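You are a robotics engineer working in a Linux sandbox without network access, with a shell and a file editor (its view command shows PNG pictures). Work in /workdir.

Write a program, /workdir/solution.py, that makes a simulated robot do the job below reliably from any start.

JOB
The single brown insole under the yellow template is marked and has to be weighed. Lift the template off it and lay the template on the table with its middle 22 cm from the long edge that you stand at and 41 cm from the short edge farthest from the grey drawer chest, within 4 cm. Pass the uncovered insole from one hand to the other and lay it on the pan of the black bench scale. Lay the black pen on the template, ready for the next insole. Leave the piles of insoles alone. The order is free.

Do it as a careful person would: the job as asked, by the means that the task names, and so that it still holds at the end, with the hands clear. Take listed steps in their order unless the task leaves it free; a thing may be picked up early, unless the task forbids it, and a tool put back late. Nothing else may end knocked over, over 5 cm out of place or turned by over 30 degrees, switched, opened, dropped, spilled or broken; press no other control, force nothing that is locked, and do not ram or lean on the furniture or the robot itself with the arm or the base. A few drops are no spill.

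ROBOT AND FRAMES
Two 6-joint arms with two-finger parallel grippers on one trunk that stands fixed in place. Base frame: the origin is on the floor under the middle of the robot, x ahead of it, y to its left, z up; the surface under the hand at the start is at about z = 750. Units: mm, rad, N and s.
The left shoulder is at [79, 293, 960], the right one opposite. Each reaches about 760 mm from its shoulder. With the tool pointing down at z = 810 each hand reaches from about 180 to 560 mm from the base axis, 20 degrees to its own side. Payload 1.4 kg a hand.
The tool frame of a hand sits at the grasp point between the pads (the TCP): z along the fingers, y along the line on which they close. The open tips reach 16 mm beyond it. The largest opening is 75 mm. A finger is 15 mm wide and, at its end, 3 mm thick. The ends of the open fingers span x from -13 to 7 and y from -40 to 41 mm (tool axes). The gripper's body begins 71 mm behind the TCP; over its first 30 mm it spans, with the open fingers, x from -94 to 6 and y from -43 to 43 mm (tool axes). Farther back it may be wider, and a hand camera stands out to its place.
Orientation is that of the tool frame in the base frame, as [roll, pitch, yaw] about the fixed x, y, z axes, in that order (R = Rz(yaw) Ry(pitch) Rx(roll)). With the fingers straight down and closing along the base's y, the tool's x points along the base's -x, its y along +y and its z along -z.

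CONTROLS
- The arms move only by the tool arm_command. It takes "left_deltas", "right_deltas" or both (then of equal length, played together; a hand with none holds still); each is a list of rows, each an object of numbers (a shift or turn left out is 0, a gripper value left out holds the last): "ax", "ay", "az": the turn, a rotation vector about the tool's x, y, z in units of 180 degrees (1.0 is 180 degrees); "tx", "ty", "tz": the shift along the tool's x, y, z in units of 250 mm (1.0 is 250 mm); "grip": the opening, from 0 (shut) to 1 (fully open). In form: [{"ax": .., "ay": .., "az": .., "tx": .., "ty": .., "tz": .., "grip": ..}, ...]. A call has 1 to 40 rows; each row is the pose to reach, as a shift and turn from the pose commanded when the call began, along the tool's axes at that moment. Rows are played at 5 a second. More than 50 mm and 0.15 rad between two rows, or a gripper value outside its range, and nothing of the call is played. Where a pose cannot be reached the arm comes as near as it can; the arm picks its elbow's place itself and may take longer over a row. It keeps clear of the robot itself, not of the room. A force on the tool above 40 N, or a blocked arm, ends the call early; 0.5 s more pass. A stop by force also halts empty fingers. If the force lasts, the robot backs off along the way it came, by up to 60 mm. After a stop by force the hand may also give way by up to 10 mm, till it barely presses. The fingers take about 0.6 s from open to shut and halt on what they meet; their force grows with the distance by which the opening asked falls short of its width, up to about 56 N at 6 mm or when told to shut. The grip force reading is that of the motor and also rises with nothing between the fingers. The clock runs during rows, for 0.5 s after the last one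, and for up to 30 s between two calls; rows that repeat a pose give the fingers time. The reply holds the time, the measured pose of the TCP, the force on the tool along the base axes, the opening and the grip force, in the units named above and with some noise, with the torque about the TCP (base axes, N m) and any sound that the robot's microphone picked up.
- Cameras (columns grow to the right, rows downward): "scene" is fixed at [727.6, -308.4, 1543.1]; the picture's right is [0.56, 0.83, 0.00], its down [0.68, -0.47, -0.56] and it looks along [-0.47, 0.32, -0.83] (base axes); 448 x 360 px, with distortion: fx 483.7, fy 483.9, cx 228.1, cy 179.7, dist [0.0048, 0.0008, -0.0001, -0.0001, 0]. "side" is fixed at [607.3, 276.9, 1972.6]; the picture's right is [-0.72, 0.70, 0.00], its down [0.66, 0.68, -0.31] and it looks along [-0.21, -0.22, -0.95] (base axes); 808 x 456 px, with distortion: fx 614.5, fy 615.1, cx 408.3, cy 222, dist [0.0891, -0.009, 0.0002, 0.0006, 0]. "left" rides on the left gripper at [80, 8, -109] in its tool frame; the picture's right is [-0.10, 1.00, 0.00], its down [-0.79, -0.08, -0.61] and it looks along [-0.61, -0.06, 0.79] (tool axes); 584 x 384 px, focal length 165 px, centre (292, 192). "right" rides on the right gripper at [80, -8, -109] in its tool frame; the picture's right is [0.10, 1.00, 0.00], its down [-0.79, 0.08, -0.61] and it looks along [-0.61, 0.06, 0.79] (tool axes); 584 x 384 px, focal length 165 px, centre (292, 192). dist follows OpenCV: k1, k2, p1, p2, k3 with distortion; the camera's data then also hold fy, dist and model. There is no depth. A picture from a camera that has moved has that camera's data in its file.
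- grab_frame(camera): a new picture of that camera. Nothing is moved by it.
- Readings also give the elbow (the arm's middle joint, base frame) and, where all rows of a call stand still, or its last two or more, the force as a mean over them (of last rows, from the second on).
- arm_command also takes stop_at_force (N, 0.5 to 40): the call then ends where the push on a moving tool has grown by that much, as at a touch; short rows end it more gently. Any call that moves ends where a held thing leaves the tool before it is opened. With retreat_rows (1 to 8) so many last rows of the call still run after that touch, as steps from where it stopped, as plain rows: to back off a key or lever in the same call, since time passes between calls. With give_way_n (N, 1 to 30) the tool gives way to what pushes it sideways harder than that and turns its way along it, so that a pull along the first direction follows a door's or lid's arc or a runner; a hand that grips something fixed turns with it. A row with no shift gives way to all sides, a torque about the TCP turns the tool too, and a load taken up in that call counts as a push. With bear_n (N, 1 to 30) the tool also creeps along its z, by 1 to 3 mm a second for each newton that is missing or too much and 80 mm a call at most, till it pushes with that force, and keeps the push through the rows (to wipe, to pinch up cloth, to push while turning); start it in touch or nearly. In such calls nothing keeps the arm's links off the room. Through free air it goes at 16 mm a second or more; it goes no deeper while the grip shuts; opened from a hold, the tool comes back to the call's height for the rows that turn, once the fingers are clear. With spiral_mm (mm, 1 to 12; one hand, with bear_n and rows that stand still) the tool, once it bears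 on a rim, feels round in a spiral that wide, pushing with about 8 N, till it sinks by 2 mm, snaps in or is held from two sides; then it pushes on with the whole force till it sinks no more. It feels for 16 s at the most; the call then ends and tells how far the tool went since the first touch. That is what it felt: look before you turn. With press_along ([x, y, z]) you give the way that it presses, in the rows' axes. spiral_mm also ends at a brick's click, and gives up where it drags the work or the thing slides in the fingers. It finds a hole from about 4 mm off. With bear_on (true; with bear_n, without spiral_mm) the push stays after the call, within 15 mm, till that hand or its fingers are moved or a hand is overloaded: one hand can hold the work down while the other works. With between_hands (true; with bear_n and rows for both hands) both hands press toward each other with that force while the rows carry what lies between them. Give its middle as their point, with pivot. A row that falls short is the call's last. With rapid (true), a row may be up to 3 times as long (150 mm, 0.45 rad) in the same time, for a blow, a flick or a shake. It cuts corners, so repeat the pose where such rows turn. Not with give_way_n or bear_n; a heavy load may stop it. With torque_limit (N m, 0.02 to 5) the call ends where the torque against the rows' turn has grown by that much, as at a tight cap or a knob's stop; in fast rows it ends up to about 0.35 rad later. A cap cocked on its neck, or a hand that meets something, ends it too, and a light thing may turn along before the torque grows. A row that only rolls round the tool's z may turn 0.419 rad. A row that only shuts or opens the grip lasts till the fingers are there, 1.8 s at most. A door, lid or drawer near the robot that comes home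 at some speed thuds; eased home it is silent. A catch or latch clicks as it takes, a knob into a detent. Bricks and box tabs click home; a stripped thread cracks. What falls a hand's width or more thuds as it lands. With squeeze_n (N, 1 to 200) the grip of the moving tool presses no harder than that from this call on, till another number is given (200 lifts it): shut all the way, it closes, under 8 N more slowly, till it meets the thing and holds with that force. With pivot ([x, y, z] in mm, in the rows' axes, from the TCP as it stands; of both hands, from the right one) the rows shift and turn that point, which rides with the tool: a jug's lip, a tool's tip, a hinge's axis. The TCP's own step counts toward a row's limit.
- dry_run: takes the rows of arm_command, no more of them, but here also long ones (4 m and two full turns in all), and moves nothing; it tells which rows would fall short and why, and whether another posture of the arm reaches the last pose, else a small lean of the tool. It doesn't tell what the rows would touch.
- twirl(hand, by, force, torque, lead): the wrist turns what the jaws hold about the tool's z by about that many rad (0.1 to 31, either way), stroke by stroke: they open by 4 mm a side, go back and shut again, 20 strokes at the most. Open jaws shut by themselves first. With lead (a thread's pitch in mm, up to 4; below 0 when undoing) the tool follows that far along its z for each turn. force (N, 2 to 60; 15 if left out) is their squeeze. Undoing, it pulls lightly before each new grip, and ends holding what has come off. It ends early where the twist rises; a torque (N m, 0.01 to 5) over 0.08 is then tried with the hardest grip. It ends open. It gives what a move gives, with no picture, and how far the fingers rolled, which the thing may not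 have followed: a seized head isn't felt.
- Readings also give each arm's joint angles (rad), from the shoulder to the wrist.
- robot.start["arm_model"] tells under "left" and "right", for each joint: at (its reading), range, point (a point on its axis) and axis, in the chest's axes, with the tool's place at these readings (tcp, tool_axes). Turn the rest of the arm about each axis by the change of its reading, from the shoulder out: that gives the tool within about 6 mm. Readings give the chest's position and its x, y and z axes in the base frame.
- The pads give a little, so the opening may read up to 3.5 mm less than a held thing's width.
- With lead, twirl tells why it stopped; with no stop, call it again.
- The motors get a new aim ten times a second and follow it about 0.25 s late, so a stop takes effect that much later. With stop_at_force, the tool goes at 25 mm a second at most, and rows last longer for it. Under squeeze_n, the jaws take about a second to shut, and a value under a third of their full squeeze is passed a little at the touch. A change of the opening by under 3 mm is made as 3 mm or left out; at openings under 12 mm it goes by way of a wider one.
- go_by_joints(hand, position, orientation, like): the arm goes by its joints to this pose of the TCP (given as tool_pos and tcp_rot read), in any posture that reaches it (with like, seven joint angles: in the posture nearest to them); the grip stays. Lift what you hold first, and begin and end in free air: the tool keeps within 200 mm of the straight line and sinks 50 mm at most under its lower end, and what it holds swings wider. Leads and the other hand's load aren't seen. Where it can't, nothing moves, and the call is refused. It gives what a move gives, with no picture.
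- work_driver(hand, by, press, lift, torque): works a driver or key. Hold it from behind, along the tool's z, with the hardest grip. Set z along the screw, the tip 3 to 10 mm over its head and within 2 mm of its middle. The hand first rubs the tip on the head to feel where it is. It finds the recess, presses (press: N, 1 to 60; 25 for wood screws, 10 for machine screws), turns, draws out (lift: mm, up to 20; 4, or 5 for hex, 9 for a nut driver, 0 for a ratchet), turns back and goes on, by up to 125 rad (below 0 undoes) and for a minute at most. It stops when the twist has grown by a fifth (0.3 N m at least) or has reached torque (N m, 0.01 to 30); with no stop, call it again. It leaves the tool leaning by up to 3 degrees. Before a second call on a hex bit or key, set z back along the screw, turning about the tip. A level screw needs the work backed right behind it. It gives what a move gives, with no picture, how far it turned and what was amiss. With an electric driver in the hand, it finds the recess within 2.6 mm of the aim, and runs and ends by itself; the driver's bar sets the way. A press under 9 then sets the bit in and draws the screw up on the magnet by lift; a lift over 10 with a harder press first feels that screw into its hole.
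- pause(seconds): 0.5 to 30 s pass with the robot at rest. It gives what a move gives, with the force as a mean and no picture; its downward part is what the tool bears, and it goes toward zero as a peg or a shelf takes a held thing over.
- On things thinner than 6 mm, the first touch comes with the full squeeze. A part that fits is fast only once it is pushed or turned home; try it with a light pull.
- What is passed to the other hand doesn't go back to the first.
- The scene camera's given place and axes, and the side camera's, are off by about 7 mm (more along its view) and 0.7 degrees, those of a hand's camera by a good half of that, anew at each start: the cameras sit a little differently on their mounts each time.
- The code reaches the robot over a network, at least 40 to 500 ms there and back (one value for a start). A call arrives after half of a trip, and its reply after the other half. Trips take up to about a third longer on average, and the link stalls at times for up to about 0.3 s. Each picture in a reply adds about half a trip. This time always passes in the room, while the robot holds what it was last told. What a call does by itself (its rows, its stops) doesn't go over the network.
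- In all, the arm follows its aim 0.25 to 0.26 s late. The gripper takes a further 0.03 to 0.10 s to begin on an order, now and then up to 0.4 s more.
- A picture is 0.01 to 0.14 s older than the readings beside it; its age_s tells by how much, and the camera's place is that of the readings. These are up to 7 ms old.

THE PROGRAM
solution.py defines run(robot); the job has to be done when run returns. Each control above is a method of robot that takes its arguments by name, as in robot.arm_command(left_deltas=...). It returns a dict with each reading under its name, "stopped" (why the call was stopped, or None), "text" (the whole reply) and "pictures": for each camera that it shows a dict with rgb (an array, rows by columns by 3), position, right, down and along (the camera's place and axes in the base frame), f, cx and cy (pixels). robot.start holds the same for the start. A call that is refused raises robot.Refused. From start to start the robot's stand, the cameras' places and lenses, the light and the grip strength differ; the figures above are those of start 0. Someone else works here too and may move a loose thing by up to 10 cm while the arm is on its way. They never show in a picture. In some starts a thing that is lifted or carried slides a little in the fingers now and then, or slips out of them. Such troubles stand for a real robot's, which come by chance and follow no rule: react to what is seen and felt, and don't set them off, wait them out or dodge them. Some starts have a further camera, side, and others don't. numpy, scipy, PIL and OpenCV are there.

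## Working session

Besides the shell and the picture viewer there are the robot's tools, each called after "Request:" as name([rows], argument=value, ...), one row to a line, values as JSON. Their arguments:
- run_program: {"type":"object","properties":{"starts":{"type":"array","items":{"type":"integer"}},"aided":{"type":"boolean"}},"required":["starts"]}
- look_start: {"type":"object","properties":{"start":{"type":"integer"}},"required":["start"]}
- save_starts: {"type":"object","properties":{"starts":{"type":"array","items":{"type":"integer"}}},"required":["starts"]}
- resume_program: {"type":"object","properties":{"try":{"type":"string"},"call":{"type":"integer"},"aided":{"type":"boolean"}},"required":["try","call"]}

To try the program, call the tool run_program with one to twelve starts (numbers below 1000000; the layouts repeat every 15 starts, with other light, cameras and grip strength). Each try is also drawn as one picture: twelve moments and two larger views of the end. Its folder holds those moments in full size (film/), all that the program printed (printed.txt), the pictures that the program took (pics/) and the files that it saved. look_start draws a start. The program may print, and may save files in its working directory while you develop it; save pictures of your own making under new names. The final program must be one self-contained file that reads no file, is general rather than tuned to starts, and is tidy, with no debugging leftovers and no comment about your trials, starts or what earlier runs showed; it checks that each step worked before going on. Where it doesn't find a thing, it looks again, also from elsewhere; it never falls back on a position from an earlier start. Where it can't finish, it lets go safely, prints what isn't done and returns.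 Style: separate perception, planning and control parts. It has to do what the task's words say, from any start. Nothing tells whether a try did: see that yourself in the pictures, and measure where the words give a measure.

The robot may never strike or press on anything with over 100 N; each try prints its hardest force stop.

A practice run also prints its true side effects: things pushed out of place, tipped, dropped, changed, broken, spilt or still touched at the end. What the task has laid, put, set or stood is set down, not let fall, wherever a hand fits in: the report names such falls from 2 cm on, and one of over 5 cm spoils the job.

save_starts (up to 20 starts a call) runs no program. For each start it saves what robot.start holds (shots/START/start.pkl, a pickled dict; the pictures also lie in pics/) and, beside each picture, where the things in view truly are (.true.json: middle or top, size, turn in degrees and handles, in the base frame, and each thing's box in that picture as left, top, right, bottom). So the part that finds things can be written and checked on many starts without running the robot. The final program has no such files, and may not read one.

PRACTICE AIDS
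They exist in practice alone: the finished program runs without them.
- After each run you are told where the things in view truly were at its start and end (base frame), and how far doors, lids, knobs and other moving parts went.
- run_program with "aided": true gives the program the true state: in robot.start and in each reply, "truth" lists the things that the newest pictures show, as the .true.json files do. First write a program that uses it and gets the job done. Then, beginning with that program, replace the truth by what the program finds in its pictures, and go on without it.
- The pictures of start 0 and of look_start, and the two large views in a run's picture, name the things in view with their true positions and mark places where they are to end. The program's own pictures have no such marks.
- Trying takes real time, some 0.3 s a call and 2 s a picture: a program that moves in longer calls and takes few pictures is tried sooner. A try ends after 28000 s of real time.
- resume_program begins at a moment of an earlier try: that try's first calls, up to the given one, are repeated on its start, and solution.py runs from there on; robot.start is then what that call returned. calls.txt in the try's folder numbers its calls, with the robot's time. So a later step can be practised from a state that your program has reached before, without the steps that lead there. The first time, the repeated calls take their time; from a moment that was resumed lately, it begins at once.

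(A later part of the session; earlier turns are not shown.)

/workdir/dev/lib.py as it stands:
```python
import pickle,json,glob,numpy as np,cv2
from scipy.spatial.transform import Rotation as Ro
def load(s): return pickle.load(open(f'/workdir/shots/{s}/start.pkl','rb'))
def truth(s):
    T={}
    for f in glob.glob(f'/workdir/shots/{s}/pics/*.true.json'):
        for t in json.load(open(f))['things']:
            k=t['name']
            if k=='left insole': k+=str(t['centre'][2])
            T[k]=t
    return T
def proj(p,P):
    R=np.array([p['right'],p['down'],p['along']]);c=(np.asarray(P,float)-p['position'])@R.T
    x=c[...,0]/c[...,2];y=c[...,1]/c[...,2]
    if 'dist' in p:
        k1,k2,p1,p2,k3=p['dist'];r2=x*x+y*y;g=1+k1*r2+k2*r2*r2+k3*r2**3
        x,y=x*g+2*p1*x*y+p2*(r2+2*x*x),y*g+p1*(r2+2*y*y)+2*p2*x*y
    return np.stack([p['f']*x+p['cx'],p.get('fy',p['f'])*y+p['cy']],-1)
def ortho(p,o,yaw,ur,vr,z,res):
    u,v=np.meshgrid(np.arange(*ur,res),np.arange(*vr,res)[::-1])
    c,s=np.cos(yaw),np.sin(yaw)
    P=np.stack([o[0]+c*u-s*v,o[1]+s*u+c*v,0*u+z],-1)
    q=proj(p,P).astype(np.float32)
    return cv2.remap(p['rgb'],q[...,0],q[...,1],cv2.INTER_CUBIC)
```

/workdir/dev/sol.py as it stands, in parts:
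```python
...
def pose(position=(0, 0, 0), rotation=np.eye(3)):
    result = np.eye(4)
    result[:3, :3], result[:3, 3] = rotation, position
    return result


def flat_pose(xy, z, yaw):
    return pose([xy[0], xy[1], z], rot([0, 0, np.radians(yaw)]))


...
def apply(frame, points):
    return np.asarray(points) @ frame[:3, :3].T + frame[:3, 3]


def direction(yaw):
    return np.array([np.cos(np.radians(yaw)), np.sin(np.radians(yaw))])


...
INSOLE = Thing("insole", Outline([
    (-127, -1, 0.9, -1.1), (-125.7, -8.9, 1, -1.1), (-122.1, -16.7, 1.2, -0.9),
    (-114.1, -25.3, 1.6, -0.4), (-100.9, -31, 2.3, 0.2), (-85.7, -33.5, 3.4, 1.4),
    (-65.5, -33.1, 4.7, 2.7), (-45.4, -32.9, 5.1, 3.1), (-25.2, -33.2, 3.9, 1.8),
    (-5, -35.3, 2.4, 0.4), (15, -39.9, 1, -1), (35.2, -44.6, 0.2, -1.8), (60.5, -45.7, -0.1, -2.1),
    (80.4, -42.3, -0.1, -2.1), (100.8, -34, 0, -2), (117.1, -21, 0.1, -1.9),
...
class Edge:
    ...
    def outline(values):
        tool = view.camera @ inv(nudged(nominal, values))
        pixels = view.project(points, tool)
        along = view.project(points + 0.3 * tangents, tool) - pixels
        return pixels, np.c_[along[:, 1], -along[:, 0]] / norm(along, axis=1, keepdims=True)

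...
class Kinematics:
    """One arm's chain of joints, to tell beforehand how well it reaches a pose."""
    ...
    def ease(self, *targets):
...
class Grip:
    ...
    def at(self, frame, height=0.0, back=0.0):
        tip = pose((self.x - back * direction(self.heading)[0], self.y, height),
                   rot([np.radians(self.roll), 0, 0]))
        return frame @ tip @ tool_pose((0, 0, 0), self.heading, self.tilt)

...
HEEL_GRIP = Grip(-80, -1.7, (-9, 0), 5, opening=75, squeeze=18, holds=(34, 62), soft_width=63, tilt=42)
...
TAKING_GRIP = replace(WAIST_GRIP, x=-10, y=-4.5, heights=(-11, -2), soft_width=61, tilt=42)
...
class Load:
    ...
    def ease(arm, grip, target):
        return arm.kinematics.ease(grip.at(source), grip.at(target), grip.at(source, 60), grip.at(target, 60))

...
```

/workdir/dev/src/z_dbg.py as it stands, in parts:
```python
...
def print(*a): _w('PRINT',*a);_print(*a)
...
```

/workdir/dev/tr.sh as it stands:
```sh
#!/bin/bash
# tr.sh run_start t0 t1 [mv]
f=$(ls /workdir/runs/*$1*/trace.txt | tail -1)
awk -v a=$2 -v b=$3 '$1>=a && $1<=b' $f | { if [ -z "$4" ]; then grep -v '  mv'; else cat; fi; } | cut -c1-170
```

View /workdir/dev/out/t.png

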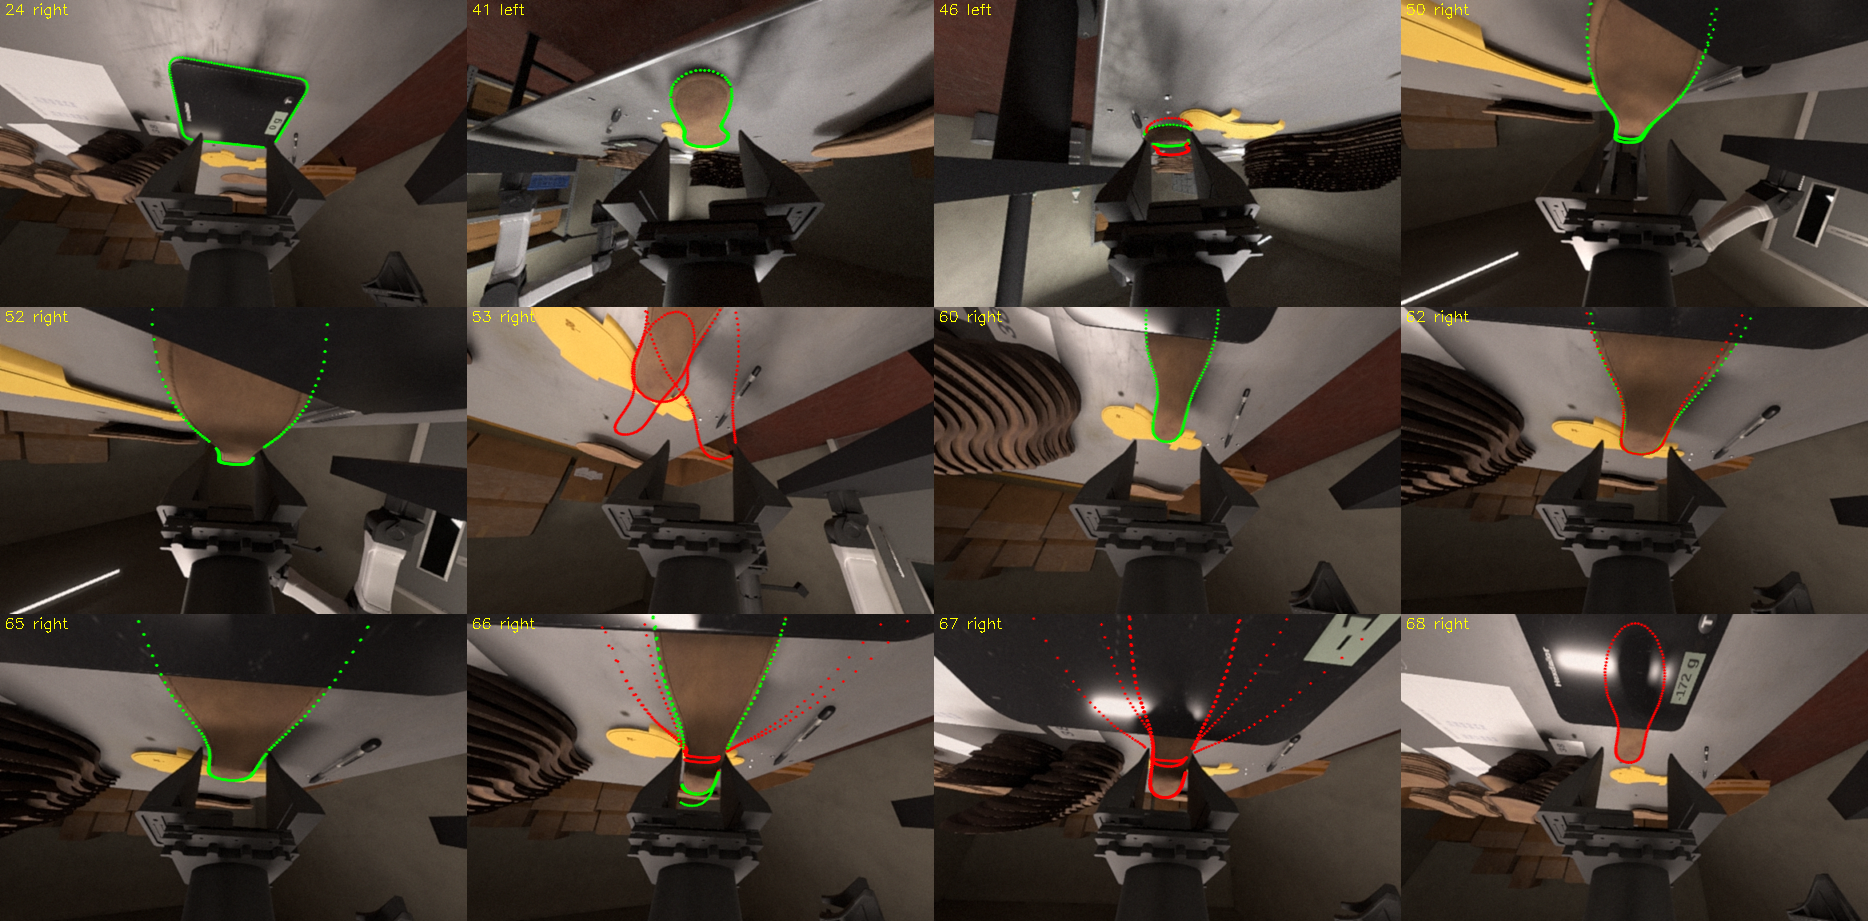

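```bash
cd /workdir/dev; ./tr.sh 040_start2017 170 233 1 | grep -v "mount" | cut -c1-135 | sed -n 14,100p;  python3 vp.py 040_start2017 3 1.0 100 0 484 300 44 45 46 47 48 49
```

```text
 178.1     mv l [528.5 225.4 750.9] err [ 4.8 -0.7 13.2] F [2.2 2.2 4.8] o 74.4 0.1   
 178.9     mv l [528.5 225.2 750.8] err [ 5.5 -1.1 15.6] F [1.  1.4 5.7] o 74.4 0.0   
 179.6     mv l [528.5 225.4 750.7] err [ 6.1 -1.1 18. ] F [0.2 0.7 5.7] o 74.4 0.1   
 180.4     mv l [528.2 225.3 750.7] err [ 6.4 -1.4 20.5] F [-0.8  1.2  7.4] o 74.4 0.1   
 181.2     mv l [528.4 225.1 750.7] err [ 7.  -1.7 22.9] F [0.1 1.3 8.5] o 74.2 0.1   
 181.2 touch True [528.4 225.1 750.7]
 181.2   fit 44 insole 0.91 w1.00 [562.8 153.5 751.4] [ -9.3  -0.1 -64.5]
 181.2   fit 44 insole 0.91 w1.00 [562.8 153.5 751.4] [ -9.3  -0.1 -64.5]
 181.2  follow insole [-80.1  -0.   -0.6]
 181.2 == seize
 185.1     mv l [533.7 226.5 748.2] err [11.9 -0.4 20.4] F [-0.3  2.1  6.1] o 45.2 14.1   
 186.7     mv l [529.9 227.2 778. ] err [-3.5  0.8 -8.2] F [-3.1 -0.7 -2.5] o 43.2 14.2   
 187.4     mv l [532.9 226.5 785.9] err [-4.2  0.8 -8.5] F [ 3.6  0.9 -1.6] o 43.6 2.4   
 187.4   fit 45 insole 0.66 w0.69 [-49.7   2.1  75. ] [-179.5  -48.6  179.3]
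 187.4   fit 45 insole 0.62 w0.69 [-50.2   1.8  73.4] [-179.9  -48.1  179.6]
 187.4   fit 45 insole 0.68 w0.69 [-45.7   1.1  77.1] [179.6 -50.8 179.8]
 187.4   fit 45 insole 0.00 w0.69 [-32.9   0.3  85.3] [179.9 -61.1 179.6]
 187.4   fit 45 insole 0.17 w0.70 [-63.9   0.2  52.5] [ 179.4  -25.1 -179.6]
 187.4   fit 45 insole 0.16 w0.69 [-64.7  -0.4  52.7] [ 179.3  -25.4 -179.4]
 187.4  load insole [-79.5  -0.1  -0.6] [ 0.4 -1.9 -0.2] 43.6 2.4
 187.4 == hand_over
 187.4 spot [464.7  88.9 789.4] [   0.     0.  -100.8]
 187.4 == carry
 190.0     mv l [495.  174.  803.1] err [10.2  7.6  6.1] F [-0.7  1.6 -0.5] o 43.6 16.0   
 190.8     mv l [485.7 170.9 789.9] err [16.1 11.3  7.4] F [ 2.3  3.4 -0.2] o 43.2 13.9   
 192.1     mv l [479.  168.8 784.6] err [15.7 13.   3.4] F [0.2 2.9 1.1] o 42.8 15.0   
 192.8     mv l [475.8 166.8 785.6] err [12.4 12.8  0.2] F [-0.2  1.9  0. ] o 42.8 14.9   
 193.6     mv l [476.4 166.2 787.7] err [ 9.6 11.9 -0.8] F [-0.2  2.6  0.1] o 42.8 14.9   
 193.6   fit 46 insole 0.92 w0.68 [-43.    1.1  76.3] [-178.9  -52.8  179. ]
 193.6   fit 46 insole 0.20 w0.68 [-50.9   1.2  71.7] [ 179.4  -46.4 -179.8]
 193.6  load insole [-77.7  -0.3  -2.5] [ -0.4 -10.8  -0.5] 42.8 14.9
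 194.6     mv l [475.4 163.1 797.5] err [ 6.3  9.4 -3.4] F [ 4.3  0.2 -0.9] o 42.8 15.8   
 195.3     mv l [475.9 162.6 800.7] err [ 3.6  6.8 -3. ] F [ 1.1  0.5 -0.5] o 43.0 15.6   
 195.3   fit 47 insole 0.55 w0.68 [-41.4   4.6  81. ] [ 178.9  -55.9 -178.8]
 195.3   fit 47 insole 0.54 w0.68 [-41.2   4.6  80.7] [ 178.9  -55.9 -178.7]
 195.3   fit 47 insole 0.00 w0.68 [-23.    1.1  88.1] [-178.1  -70.   178.3]
 195.3   fit 47 insole 0.00 w0.68 [-23.    1.1  88.1] [-178.1  -70.   178.3]
 195.3   fit 47 insole 0.29 w0.69 [-50.4   4.3  65.1] [-178.4  -40.4  178.7]
 195.3   fit 47 insole 0.26 w0.68 [-50.7   4.   65.6] [-178.4  -40.3  178.7]
 195.3  load insole [-77.7  -0.3  -2.5] [ -0.4 -10.8  -0.5] 43.0 15.6
 199.3     mv r [447.   45.4 901. ] err [-1.8 -3.4  2.1] F [-8.8 -5.3 -1.1] o 75.0 0.0   
 199.3   search 48 insole 0.60 [465.  101.1] -102; 0.44 [457.   51.1] -99;
 199.3   fit 48 insole 0.77 w0.69 [463.7  93.1 805.1] [  12.7   31.  -101.4]
 201.1     mv r [444.1  63.9 841. ] err [1.3 2.8 7.1] F [ 0.6 -0.2  4.4] o 75.0 0.1   
 201.9     mv r [442.1  60.3 832.8] err [0.8 2.1 6.2] F [-0.2  0.2  0.9] o 75.0 0.1   
 201.9   fit 49 insole 0.57 w0.70 [460.9  94.7 804. ] [ -2.   23.  -98.5]
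 201.9   fit 49 insole 0.57 w0.70 [460.8  94.5 804.1] [ -1.9  23.1 -98.4]
 201.9  follow insole [ 22.5 -14.3  40.3]
 203.2     mv r [453.4  87.6 815.5] err [-1.9  0.2  4.6] F [-4.6 -2.   2.4] o 75.0 0.1   
 204.0     mv r [455.8  89.6 817.1] err [-1.9  0.4  4.7] F [-7.2 -2.3  1.8] o 75.0 0.1   
 204.0   fit 50 insole 0.72 w0.70 [464.4  99.7 797.4] [  -4.3   17.  -101. ]
 204.0   fit 50 insole 0.75 w0.72 [463.6  98.1 798.2] [  -1.9   20.  -101.4]
 204.0  follow insole [ 2.9 -6.  21.1]
 204.9     mv r [464.2 107.4 795.8] err [ 1.  -2.7  4.8] F [-5.9 -4.9  3.3] o 75.0 0.1   
 205.7     mv r [460.8 112.5 795.9] err [ 0.6 -0.6  5. ] F [-1.4 -1.7  1.6] o 75.0 0.1   
 206.4     mv r [461.5 111.8 796.1] err [0.9 0.8 5.5] F [-0.8 -0.4  1.3] o 75.0 0.0   
 207.2     mv r [462.9 111.  794.8] err [2.4 1.5 4.7] F [ 0.9  0.3 -0.1] o 75.0 0.1   
 208.0     mv r [460.8 109.8 793.2] err [1.9 1.  2.4] F [ 4.7  3.5 -1.1] o 75.0 0.1   
 208.0   fit 51 insole 0.64 w0.71 [461.7  99.7 798.3] [  -0.3   18.  -101.3]
 208.0   fit 51 insole 0.64 w0.71 [461.7  99.5 798.3] [  -0.1   18.  -101.4]
 208.0  follow insole [-7.6 -3.  -7.9]
 208.0 == seize
 211.4     mv r [459.8 110.  792.6] err [1.  1.2 1.8] F [2.6 1.  0.8] o 46.8 17.4   
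 213.0     mv l [472.7 158.6 804.9] err [0.7 3.2 0.9] F [-4.6  0.5  0.4] o 45.8 0.0   
 214.2     mv l [472.4 158.1 804.6] err [0.4 2.8 0.6] F [-3.6  0.   0.9] o 74.8 0.0   
 215.7     STAY left ['left hand out of reach, approached as far as the arm can: row 5 (row 5: joint 4 at its end (1 is at the shoulder
 216.5     mv l [487.8 203.5 849.4] err [ -2.2 -15.   -4.6] F [5.6 0.8 0.7] o 74.8 0.1   
 220.7     mv l [269.  378.5 976.9] err [-0.9 -1.4 -3.2] F [ 3.6  0.6 -0.3] o 74.8 0.0   
 221.4     mv l [268.9 378.6 977. ] err [-1.  -1.3 -3.1] F [-0.2 -0.2 -1.1] o 74.8 0.1   
 221.4   fit 52 insole 0.77 w0.78 [ 6.  -1.   9.3] [178.2  42.2  -3.8]
 221.4   fit 52 insole 0.77 w0.78 [ 5.9 -1.   9.4] [178.1  42.2  -3.8]
 221.4  load insole [-4.5 -0.9 -4.9] [-0.7  0.3 -2.8] 48.4 20.8
 221.4 == carry
 222.8     mv r [458.6 104.7 800.5] err [-0.5 -3.2  0.6] F [-6.2 -4.5 -0.5] o 48.4 20.8   
 224.8     mv r [490.5 -27.9 813.4] err [ 7.9 17.5 12.2] F [ 7.8  4.  -1.9] o 48.4 20.4   
 226.3     mv r [485.4 -37.6 805.1] err [3.1 8.4 4.3] F [3.8 1.6 0.2] o 75.0 0.0   
 232.1     mv r [481.1 -44.1 799.5] err [-0.9  2.1 -1.1] F [ 1.2  1.5 -0.3] o 0.0 0.0   
 232.1 DROPPED ('insole', 'right') 0.7190498184196368
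```

View /workdir/dev/out/t.png

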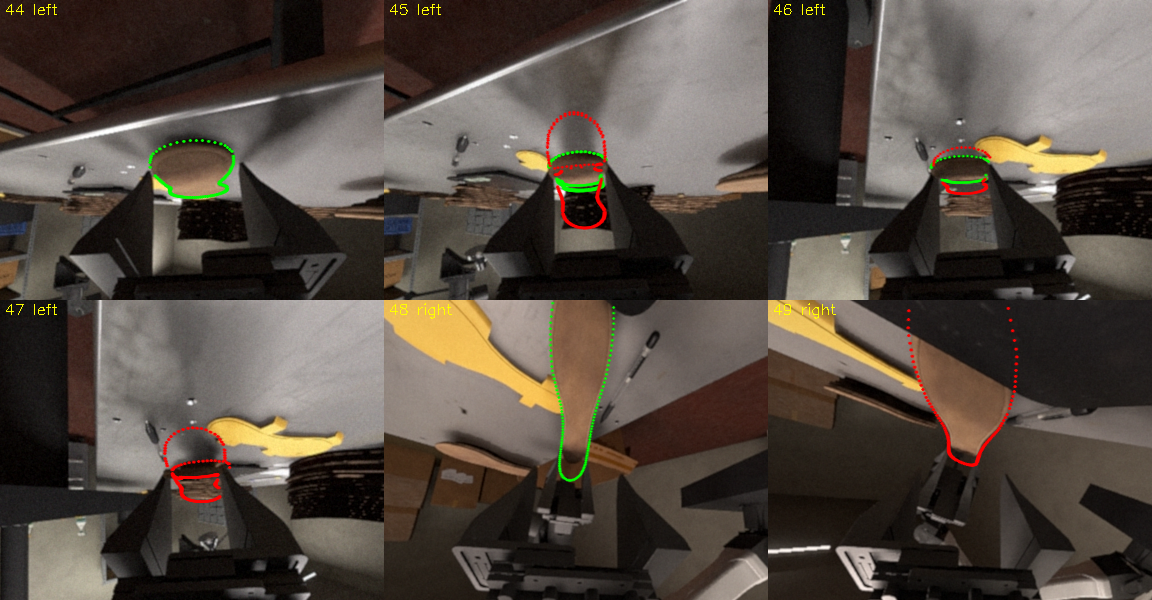

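```bash
cd /workdir/dev; cat t27.py; python3 t27.py
```

```text
from lib import load
from sol import *
import sol
np.set_printoptions(precision=1,suppress=True)
st=load(0)
class A: pass
arms=[]
for s in('left','right'):
    a=A();a.side=s;a.kinematics=Kinematics(st,s);arms.append(a)
STANDS=np.array([(501,98.5),(607.5,205),(608,63),(537,134),(572,98),(572,169)])
for c in STANDS:
    print(c)
    T=flat_pose(c,758,-45);goal=flat_pose(c+[-34,-155],758,-45)
    grips = TEMPLATE_GRIP.variants((35, 42)) + [TEMPLATE_END_GRIP, replace(TEMPLATE_END_GRIP, tilt=42)]
    a,g,t=plan_move(arms,grips,T,turned(goal,(0,10,20,-10)))
    print('  tpl',a.side,g.x,g.heading,g.tilt,'%.0f'%yaw_of(t),'%.2f'%a.kinematics.ease(g.at(T),g.at(t),g.at(T,60),g.at(t,60)))
    I=T@INSOLE_UNDER_TEMPLATE
    print('  heel %.2f'%arms[0].kinematics.ease(HEEL_GRIP.at(I),HEEL_GRIP.at(I,60)))
    h=plan_handover(*arms,goal,794)
    print('  handover',h[:2,3],h[:2,3]-c,'%.0f'%yaw_of(h),'%.2f %.2f'%(arms[0].kinematics.ease(HEEL_GRIP.at(h)),arms[1].kinematics.ease(TAKING_GRIP.at(h,-45),TAKING_GRIP.at(h,60,30))))
    pan=flat_pose(c+[-121,-323],768,-45)
    t=plan_lay(arms[1],TAKING_GRIP,pan_targets(pan));print('  pan %.0f'%yaw_of(t),'%.2f'%arms[1].kinematics.ease(TAKING_GRIP.at(t),TAKING_GRIP.at(t,60)))
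    pen=flat_pose(c+[-196,-109],755,-108)
    a,g,t=plan_move(arms,pen_grips(1),pen,pen_targets(goal))
    print('  pen',a.side,g.x,g.heading,g.tilt,'%.0f'%yaw_of(t),'%.2f'%a.kinematics.ease(g.at(pen),g.at(t),g.at(pen,60),g.at(t,60)))
[501.   98.5]
  tpl left -23 0.0 35 -45 0.51
  heel 0.76
  handover [438.2  35.2] [-62.8 -63.3] -90 0.61 0.50
  pan -135 0.50
  pen left 0 0.0 30 -45 0.32
[607.5 205. ]
  tpl left -23 0.0 35 -45 0.40
  heel 0.55
  handover [479.9 100.9] [-127.6 -104.1] -100 0.36 0.36
  pan -135 0.65
  pen left 0 0.0 38 -45 0.32
[608.  63.]
  tpl left -23 0.0 42 -45 0.29
  heel 0.53
  handover [509.8 -35.7] [-98.2 -98.7] -90 0.41 0.38
  pan -135 0.68
  pen left -18 0.0 44 -45 0.21
[537. 134.]
  tpl left -23 0.0 35 -45 0.49
  heel 0.70
  handover [474.2  70.7] [-62.8 -63.3] -90 0.54 0.37
  pan -135 0.66
  pen left 0 0.0 30 -45 0.29
[572.  98.]
  tpl left -23 0.0 35 -45 0.36
  heel 0.62
  handover [479.8  29.2] [-92.2 -68.8] -100 0.41 0.47
  pan -135 0.75
  pen left 0 0.0 38 -45 0.24
[572. 169.]
  tpl left -23 0.0 35 -45 0.46
  heel 0.63
  handover [479.8 100.2] [-92.2 -68.8] -100 0.37 0.36
  pan -135 0.74
  pen left 0 0.0 30 -45 0.24
```

```bash
cd /workdir/dev; ./tr.sh 040_start2017 145 182 1 | grep -v "mount" | cut -c1-135 | head -75;  python3 vp.py 040_start2017 3 1.5 150 50 434 280 35 37 38 39 43 44
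```

```text
 145.4     mv l [528.8 227.2 852.4] err [-2.9  1.1 -7.5] F [-5.4 -1.9 -2.9] o 43.6 0.2   
 145.4 == pick_insole
 146.8     mv l [579.8 242.9 878.3] err [0.1 0.6 3.2] F [-8.4  0.7 -1.3] o 74.8 0.1   
 146.8   search 34 insole 0.78 [558.7 157.8] -66; 0.45 [742.7 279.8] -42; 0.43 [538.7 203.8] -69;
 146.8   fit 34 insole 0.99 w1.00 [559.7 156.4 751.9] [ -9.4  -0.3 -65.9]
 148.5     mv l [536.4 207.9 877.6] err [-0.9  1.4  2.6] F [-11.1   1.4  -1.5] o 74.8 0.0   
 148.5   search 35 insole 0.84 [557.7 160.4] -66; 0.46 [537.7 206.4] -69; 0.41 [581.7 116.4] 120;
 148.5   fit 35 insole 0.97 w1.00 [558.9 158.3 751.2] [ -9.3  -0.3 -66.1]
 148.5 plan left -80 0.0 42 [558.9 158.3 751.2] [  0.    0.  -66.1]
 148.5 crowd 0.00 0.00 0
 148.5 crowd 0.00 0.11 -1.0
 148.5 == lift
 150.2     mv l [532.5 233.6 795.1] err [ 1.6 -0.2  4.6] F [1.9 0.4 1.3] o 74.8 0.2   
 150.9     mv l [531.  233.2 791.5] err [ 1.8 -0.5  5.7] F [-4.8 -1.1  2. ] o 74.8 0.0   
 150.9   fit 36 insole 0.98 w1.00 [563.2 156.6 752.6] [-10.4  -0.2 -65.7]
 150.9   fit 36 insole 0.98 w1.00 [563.2 156.6 752.6] [-10.4  -0.2 -65.7]
 150.9  follow insole [-83.3  -4.6  39. ]
 151.8     mv l [529.5 230.9 765. ] err [0.3 0.5 4.2] F [-2.3 -0.2  2.3] o 74.8 0.0   
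 151.8   fit 37 insole 0.98 w1.00 [564.1 155.8 753.1] [-10.7  -0.3 -65.7]
 151.8   fit 37 insole 0.98 w1.00 [564.1 155.8 753.1] [-10.7  -0.3 -65.7]
 151.8  follow insole [-83.5  -2.6  12.2]
 152.8     mv l [532.  229.2 760. ] err [1.6 1.2 5.3] F [-2.3  0.   1.4] o 74.8 0.0   
 153.5     mv l [530.3 228.6 757.8] err [1.3 1.3 4.3] F [1.4 1.2 0.8] o 74.8 0.0   
 153.5   fit 38 insole 0.95 w1.00 [563.7 153.7 753. ] [-10.6  -0.3 -66. ]
 153.5   fit 38 insole 0.95 w1.00 [563.7 153.7 753. ] [-10.6  -0.3 -66. ]
 153.5  follow insole [-82.6  -0.7   5.2]
 154.4     mv l [530.9 228.7 757. ] err [1.9 1.4 6. ] F [-2.7  0.   1.4] o 74.8 0.0   
 155.2     mv l [531.3 228.7 755.2] err [2.6 1.5 6.7] F [ 0.4 -0.2  1.7] o 74.8 0.1   
 156.0     mv l [531.2 228.3 752.7] err [3.  1.1 6.7] F [-0.5  1.1  3.1] o 74.8 0.0   
 156.8     mv l [531.2 228.5 752.5] err [3.5 1.2 9. ] F [0.6 0.3 4.6] o 74.4 0.0   
 157.5     mv l [531.3 228.2 752.4] err [ 4.   0.9 11.4] F [1.8 1.7 4.2] o 74.4 0.1   
 157.5 touch True [531.3 228.2 752.4]
 157.5   fit 39 insole 0.89 w1.00 [563.9 153.4 752.4] [-10.2  -0.2 -66. ]
 157.5   fit 39 insole 0.89 w1.00 [563.9 153.4 752.4] [-10.2  -0.2 -66. ]
 157.5  follow insole [-82.    1.    0.5]
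 157.5 == seize
 157.5 PRINT Setback in passing the insole from hand to hand onto the scale: the fingers are not astride the insole.
 157.5 == recover
 158.8     mv l [531.3 228.2 752.6] err [ 4.   0.9 11.5] F [2.8 2.  3.8] o 74.4 0.1   
 160.5     mv l [529.8 228.6 852.5] err [-1.3  0.4 -7.4] F [ 1.2 -0.5 -3.4] o 74.8 0.1   
 160.5 == pick_insole
 162.0     mv l [542.2 203.3 878.2] err [ 0.6 -0.2  3.2] F [-13.6   1.9  -2.4] o 74.8 0.1   
 162.0   search 40 insole 0.82 [557.9 159.4] -66; 0.46 [537.9 205.4] -63; 0.41 [591.9  91.4] 120;
 162.0   fit 40 insole 0.98 w1.00 [558.1 158.5 751.1] [ -8.9  -0.2 -64.6]
 162.0 plan left -80 0.0 42 [558.1 158.5 751.1] [  0.    0.  -64.6]
 162.0 crowd 0.00 0.00 0
 162.0 crowd 0.00 0.07 0
 162.0 == lift
 163.7     mv l [531.8 233.6 797.9] err [3.8 0.6 7.4] F [-0.6 -0.6  2.5] o 74.8 0.0   
 164.5     mv l [526.5 233.3 787.8] err [2.6 1.  4.6] F [0.6 0.9 1.8] o 74.8 0.0   
 165.3     mv l [527.4 232.6 788. ] err [2.3 0.7 2.1] F [1.  0.8 1.1] o 74.8 0.1   
 165.3   fit 41 insole 0.98 w1.00 [562.  155.3 752.3] [ -9.5  -0.2 -64.4]
 165.3   fit 41 insole 0.98 w1.00 [562.  155.3 752.3] [ -9.5  -0.2 -64.4]
 165.3  follow insole [-85.   -3.4  35.9]
 166.2     mv l [529.9 228.2 770.1] err [4.  1.1 6.1] F [-1.8  0.1  2.1] o 74.8 0.0   
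 167.0     mv l [528.8 228.2 765.9] err [4.8 1.5 5.9] F [ 0.4 -0.5  1.7] o 74.8 0.0   
 167.0   fit 42 insole 0.93 w1.00 [562.3 153.5 752.3] [ -9.8  -0.3 -64.6]
 167.0   fit 42 insole 0.93 w1.00 [562.3 153.5 752.3] [ -9.8  -0.3 -64.6]
 167.0  follow insole [-82.   -0.2  14.3]
 167.9     mv l [524.  225.9 755.6] err [1.6 1.8 3.4] F [-2.3 -0.3  1.1] o 74.8 0.0   
 168.7     mv l [526.9 225.  756.3] err [1.2 1.4 1.5] F [ 0.5 -0.3  0.6] o 74.8 0.0   
 169.5     mv l [526.8 224.6 756.4] err [ 0.7  0.5 -0.3] F [1.1 0.  0.7] o 74.8 0.0   
 170.2     mv l [526.9 225.  756.5] err [ 0.2 -0.  -2. ] F [-0.2 -0.2  0. ] o 74.8 0.0   
 171.0     mv l [527.3 225.8 756.5] err [ 0.1  0.3 -3.7] F [ 8.8  1.9 -3.7] o 74.8 0.1   
 171.0   fit 43 insole 0.98 w1.00 [563.  154.4 752.9] [ -9.8  -0.3 -64.6]
 171.0   fit 43 insole 0.98 w1.00 [563.  154.4 752.9] [ -9.8  -0.3 -64.6]
 171.0  follow insole [-80.6  -2.5   3.6]
 171.9     mv l [526.6 225.6 756. ] err [-0.5  0.1 -1.7] F [ 3.3  1.1 -1.3] o 74.8 0.0   
 172.7     mv l [527.8 225.4 755.5] err [ 0.3 -0.2  0.3] F [-3.3  0.7  0.9] o 74.8 0.0   
 173.5     mv l [528.9 226.  755.4] err [1.5 0.2 2.7] F [2.7 0.3 2. ] o 74.8 0.2   
 174.2     mv l [528.2 225.5 754. ] err [ 1.7 -0.2  3.8] F [1.6 0.7 1. ] o 74.8 0.1   
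 175.0     mv l [528.1 225.6 752.9] err [ 1.9 -0.3  5.2] F [0.8 0.9 0.7] o 74.8 0.0   
 175.8     mv l [529.  225.5 752.6] err [ 3.3 -0.5  7.4] F [1.7 0.6 1. ] o 74.8 0.1   
 176.6     mv l [528.5 225.8 751.1] err [ 3.7 -0.3  8.4] F [1.3 0.  3.5] o 74.6 0.0   
 177.3     mv l [528.5 225.7 751. ] err [ 4.3 -0.4 10.8] F [1.3 1.8 4.5] o 74.4 0.0   
```

View /workdir/dev/out/t.png

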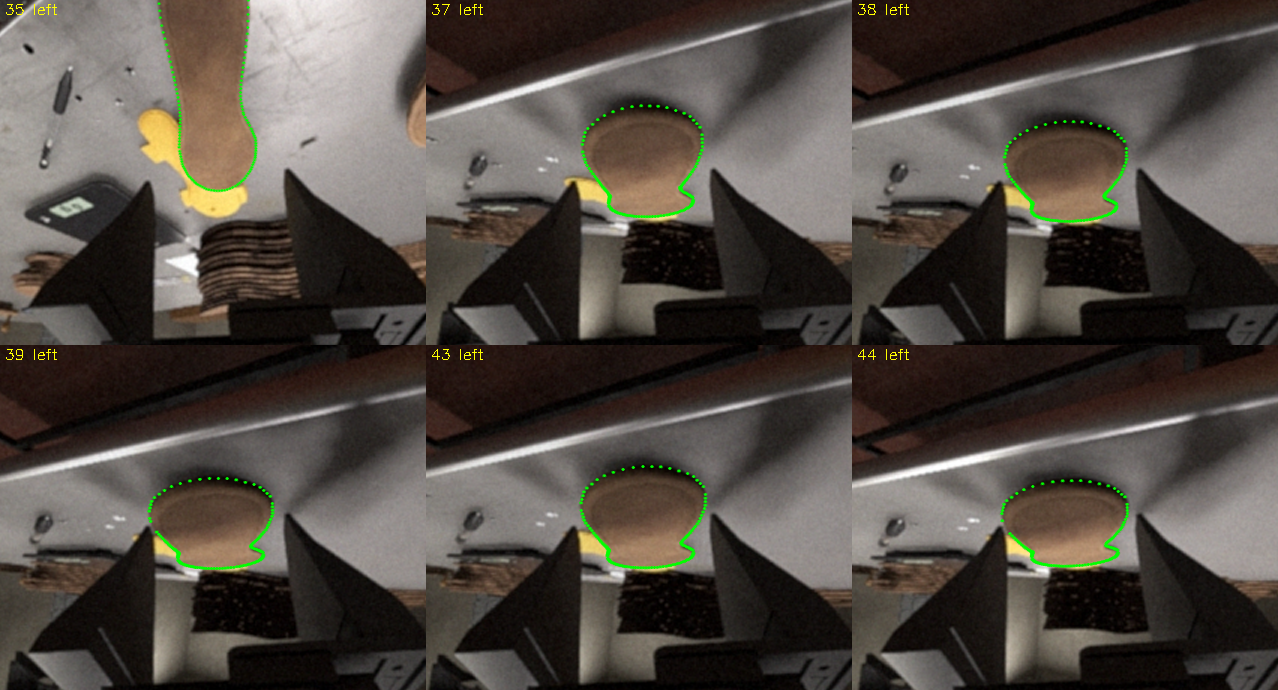

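```bash
cd /workdir/dev; cat > t40.py <<'E'
from lib import load
from sol import *
np.set_printoptions(precision=1,suppress=True)
st=load(0)
L,R=Kinematics(st,'left'),Kinematics(st,'right')
STANDS=np.array([(501,98.5),(607.5,205),(608,63),(537,134),(572,98),(572,169)])
def gap(pts,scale):
    l=abs(apply(inv(scale),pts)[:,:2])-[110,85]
    return (norm(np.maximum(l,0),axis=1)+np.minimum(l.max(1),0)).min()
for c in STANDS:
    goal=flat_pose(c+[-34,-155],758,-45);scale=flat_pose(c+[-121,-323],768,-45)@pose([-18,0,0])
    print(c)
    for turn in (15,25,35,45,55,65,75):
        row=[]
        for shift in (-25,0,25,50,75,100):
            f,s=direction(turn)
            xy=apply(goal,[45-220+127*f,200-220*s-shift,0]);p=flat_pose(xy,794,-45-turn)
            row.append('%5.2f/%5.2f %4.0f'%(L.ease(HEEL_GRIP.at(p)),R.ease(TAKING_GRIP.at(p,-45),TAKING_GRIP.at(p,60,30)),gap(apply(p,INSOLE.outline.upper),scale)))
        print('  ',turn,' | '.join(row))
E
python3 t40.py
```

```text
[501.   98.5]
   15  0.62/-1.00  202 |  0.65/-1.00  177 |  0.68/-1.00  152 |  0.71/-1.00  127 |  0.73/-1.00  102 |  0.75/ 0.10   77
   25  0.61/-1.00  154 |  0.64/-1.00  129 |  0.67/ 0.15  104 |  0.70/ 0.27   79 |  0.73/ 0.35   54 |  0.75/ 0.42   29
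   35  0.60/ 0.25  109 |  0.63/ 0.34   84 |  0.66/ 0.41   59 |  0.69/ 0.47   34 |  0.72/ 0.52    9 |  0.74/ 0.57  -16
   45  0.58/ 0.44   67 |  0.61/ 0.50   42 |  0.65/ 0.56   17 |  0.67/ 0.61   -8 |  0.70/ 0.65  -33 |  0.72/ 0.70  -56
   55  0.55/ 0.56   32 |  0.59/ 0.61    7 |  0.62/ 0.66  -18 |  0.65/ 0.71  -39 |  0.68/ 0.75  -52 |  0.70/ 0.73  -58
   65  0.34/ 0.64    5 |  0.42/ 0.69  -12 |  0.49/ 0.73  -22 |  0.58/ 0.78  -26 |  0.65/ 0.69  -27 |  0.67/ 0.58  -27
   75  0.13/ 0.68   14 |  0.20/ 0.73    8 |  0.28/ 0.77    7 |  0.36/ 0.71    7 |  0.44/ 0.60    7 |  0.53/ 0.49    7
[607.5 205. ]
   15  0.30/-1.00  202 |  0.38/-1.00  177 |  0.44/-1.00  152 |  0.49/-1.00  127 |  0.54/-1.00  102 |  0.58/-1.00   77
   25  0.29/-1.00  154 |  0.37/-1.00  129 |  0.43/-1.00  104 |  0.48/-1.00   79 |  0.53/-1.00   54 |  0.57/-1.00   29
   35  0.27/-1.00  109 |  0.34/-1.00   84 |  0.41/-1.00   59 |  0.46/-1.00   34 |  0.51/-1.00    9 |  0.56/ 0.09  -16
   45  0.23/-1.00   67 |  0.32/-1.00   42 |  0.38/-1.00   17 |  0.44/ 0.17   -8 |  0.49/ 0.29  -33 |  0.54/ 0.37  -56
   55  0.14/-1.00   32 |  0.26/ 0.13    7 |  0.31/ 0.27  -18 |  0.36/ 0.36  -39 |  0.42/ 0.44  -52 |  0.49/ 0.50  -58
   65 -1.00/ 0.17    5 |  0.05/ 0.29  -12 |  0.10/ 0.38  -22 |  0.16/ 0.46  -26 |  0.21/ 0.52  -27 |  0.27/ 0.58  -27
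   75 -1.00/ 0.27   14 | -1.00/ 0.37    8 | -1.00/ 0.44    7 | -1.00/ 0.51    7 |  0.01/ 0.57    7 |  0.07/ 0.62    7
[608.  63.]
   15  0.32/-1.00  202 |  0.38/-1.00  177 |  0.42/-1.00  152 |  0.46/-1.00  127 |  0.49/-1.00  102 |  0.52/-1.00   77
   25  0.31/-1.00  154 |  0.37/-1.00  129 |  0.41/-1.00  104 |  0.45/-1.00   79 |  0.48/-1.00   54 |  0.51/-1.00   29
   35  0.29/-1.00  109 |  0.35/-1.00   84 |  0.39/-1.00   59 |  0.43/ 0.09   34 |  0.47/ 0.23    9 |  0.49/ 0.31  -16
   45  0.25/ 0.05   67 |  0.31/ 0.22   42 |  0.36/ 0.31   17 |  0.41/ 0.38   -8 |  0.44/ 0.44  -33 |  0.47/ 0.49  -56
   55  0.19/ 0.35   32 |  0.27/ 0.42    7 |  0.32/ 0.48  -18 |  0.37/ 0.53  -39 |  0.41/ 0.58  -52 |  0.44/ 0.62  -58
   65  0.10/ 0.47    5 |  0.20/ 0.53  -12 |  0.27/ 0.59  -22 |  0.32/ 0.63  -26 |  0.37/ 0.68  -27 |  0.40/ 0.72  -27
   75 -1.00/ 0.54   14 |  0.03/ 0.60    8 |  0.19/ 0.65    7 |  0.26/ 0.70    7 |  0.31/ 0.74    7 |  0.35/ 0.78    7
[537. 134.]
   15  0.54/-1.00  202 |  0.58/-1.00  177 |  0.61/-1.00  152 |  0.65/-1.00  127 |  0.68/-1.00  102 |  0.71/-1.00   77
   25  0.53/-1.00  154 |  0.57/-1.00  129 |  0.61/-1.00  104 |  0.64/-1.00   79 |  0.67/ 0.14   54 |  0.70/ 0.26   29
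   35  0.51/-1.00  109 |  0.56/ 0.09   84 |  0.60/ 0.24   59 |  0.63/ 0.33   34 |  0.66/ 0.41    9 |  0.69/ 0.47  -16
   45  0.49/ 0.29   67 |  0.54/ 0.37   42 |  0.58/ 0.44   17 |  0.61/ 0.50   -8 |  0.64/ 0.55  -33 |  0.67/ 0.60  -56
   55  0.42/ 0.44   32 |  0.49/ 0.50    7 |  0.55/ 0.56  -18 |  0.59/ 0.61  -39 |  0.62/ 0.66  -52 |  0.65/ 0.71  -58
   65  0.21/ 0.52    5 |  0.28/ 0.58  -12 |  0.34/ 0.63  -22 |  0.41/ 0.69  -26 |  0.49/ 0.73  -27 |  0.57/ 0.78  -27
   75  0.01/ 0.57   14 |  0.07/ 0.62    8 |  0.13/ 0.68    7 |  0.20/ 0.72    7 |  0.28/ 0.77    7 |  0.36/ 0.71    7
[572.  98.]
   15  0.45/-1.00  202 |  0.49/-1.00  177 |  0.53/-1.00  152 |  0.56/-1.00  127 |  0.59/-1.00  102 |  0.62/-1.00   77
   25  0.44/-1.00  154 |  0.48/-1.00  129 |  0.52/-1.00  104 |  0.56/-1.00   79 |  0.59/-1.00   54 |  0.61/ 0.14   29
   35  0.42/-1.00  109 |  0.47/-1.00   84 |  0.51/ 0.13   59 |  0.54/ 0.25   34 |  0.57/ 0.34    9 |  0.60/ 0.40  -16
   45  0.39/ 0.22   67 |  0.44/ 0.31   42 |  0.48/ 0.39   17 |  0.52/ 0.45   -8 |  0.55/ 0.51  -33 |  0.58/ 0.56  -56
   55  0.36/ 0.41   32 |  0.41/ 0.47    7 |  0.45/ 0.53  -18 |  0.49/ 0.58  -39 |  0.53/ 0.63  -52 |  0.56/ 0.67  -58
   65  0.30/ 0.51    5 |  0.36/ 0.56  -12 |  0.42/ 0.62  -22 |  0.46/ 0.67  -26 |  0.49/ 0.71  -27 |  0.52/ 0.75  -27
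   75  0.09/ 0.56   14 |  0.15/ 0.62    8 |  0.21/ 0.67    7 |  0.27/ 0.72    7 |  0.34/ 0.77    7 |  0.42/ 0.72    7
[572. 169.]
   15  0.44/-1.00  202 |  0.49/-1.00  177 |  0.54/-1.00  152 |  0.58/-1.00  127 |  0.62/-1.00  102 |  0.65/-1.00   77
   25  0.43/-1.00  154 |  0.48/-1.00  129 |  0.53/-1.00  104 |  0.57/-1.00   79 |  0.61/-1.00   54 |  0.64/-1.00   29
   35  0.41/-1.00  109 |  0.47/-1.00   84 |  0.51/-1.00   59 |  0.56/ 0.10   34 |  0.60/ 0.24    9 |  0.63/ 0.33  -16
   45  0.39/-1.00   67 |  0.44/ 0.17   42 |  0.49/ 0.29   17 |  0.54/ 0.37   -8 |  0.58/ 0.44  -33 |  0.61/ 0.50  -56
   55  0.31/ 0.27   32 |  0.37/ 0.36    7 |  0.42/ 0.44  -18 |  0.49/ 0.50  -39 |  0.55/ 0.56  -52 |  0.59/ 0.61  -58
   65  0.10/ 0.38    5 |  0.16/ 0.46  -12 |  0.21/ 0.52  -22 |  0.28/ 0.58  -26 |  0.34/ 0.63  -27 |  0.42/ 0.69  -27
   75 -1.00/ 0.44   14 | -1.00/ 0.51    8 |  0.01/ 0.57    7 |  0.07/ 0.62    7 |  0.13/ 0.68    7 |  0.20/ 0.73    7
```

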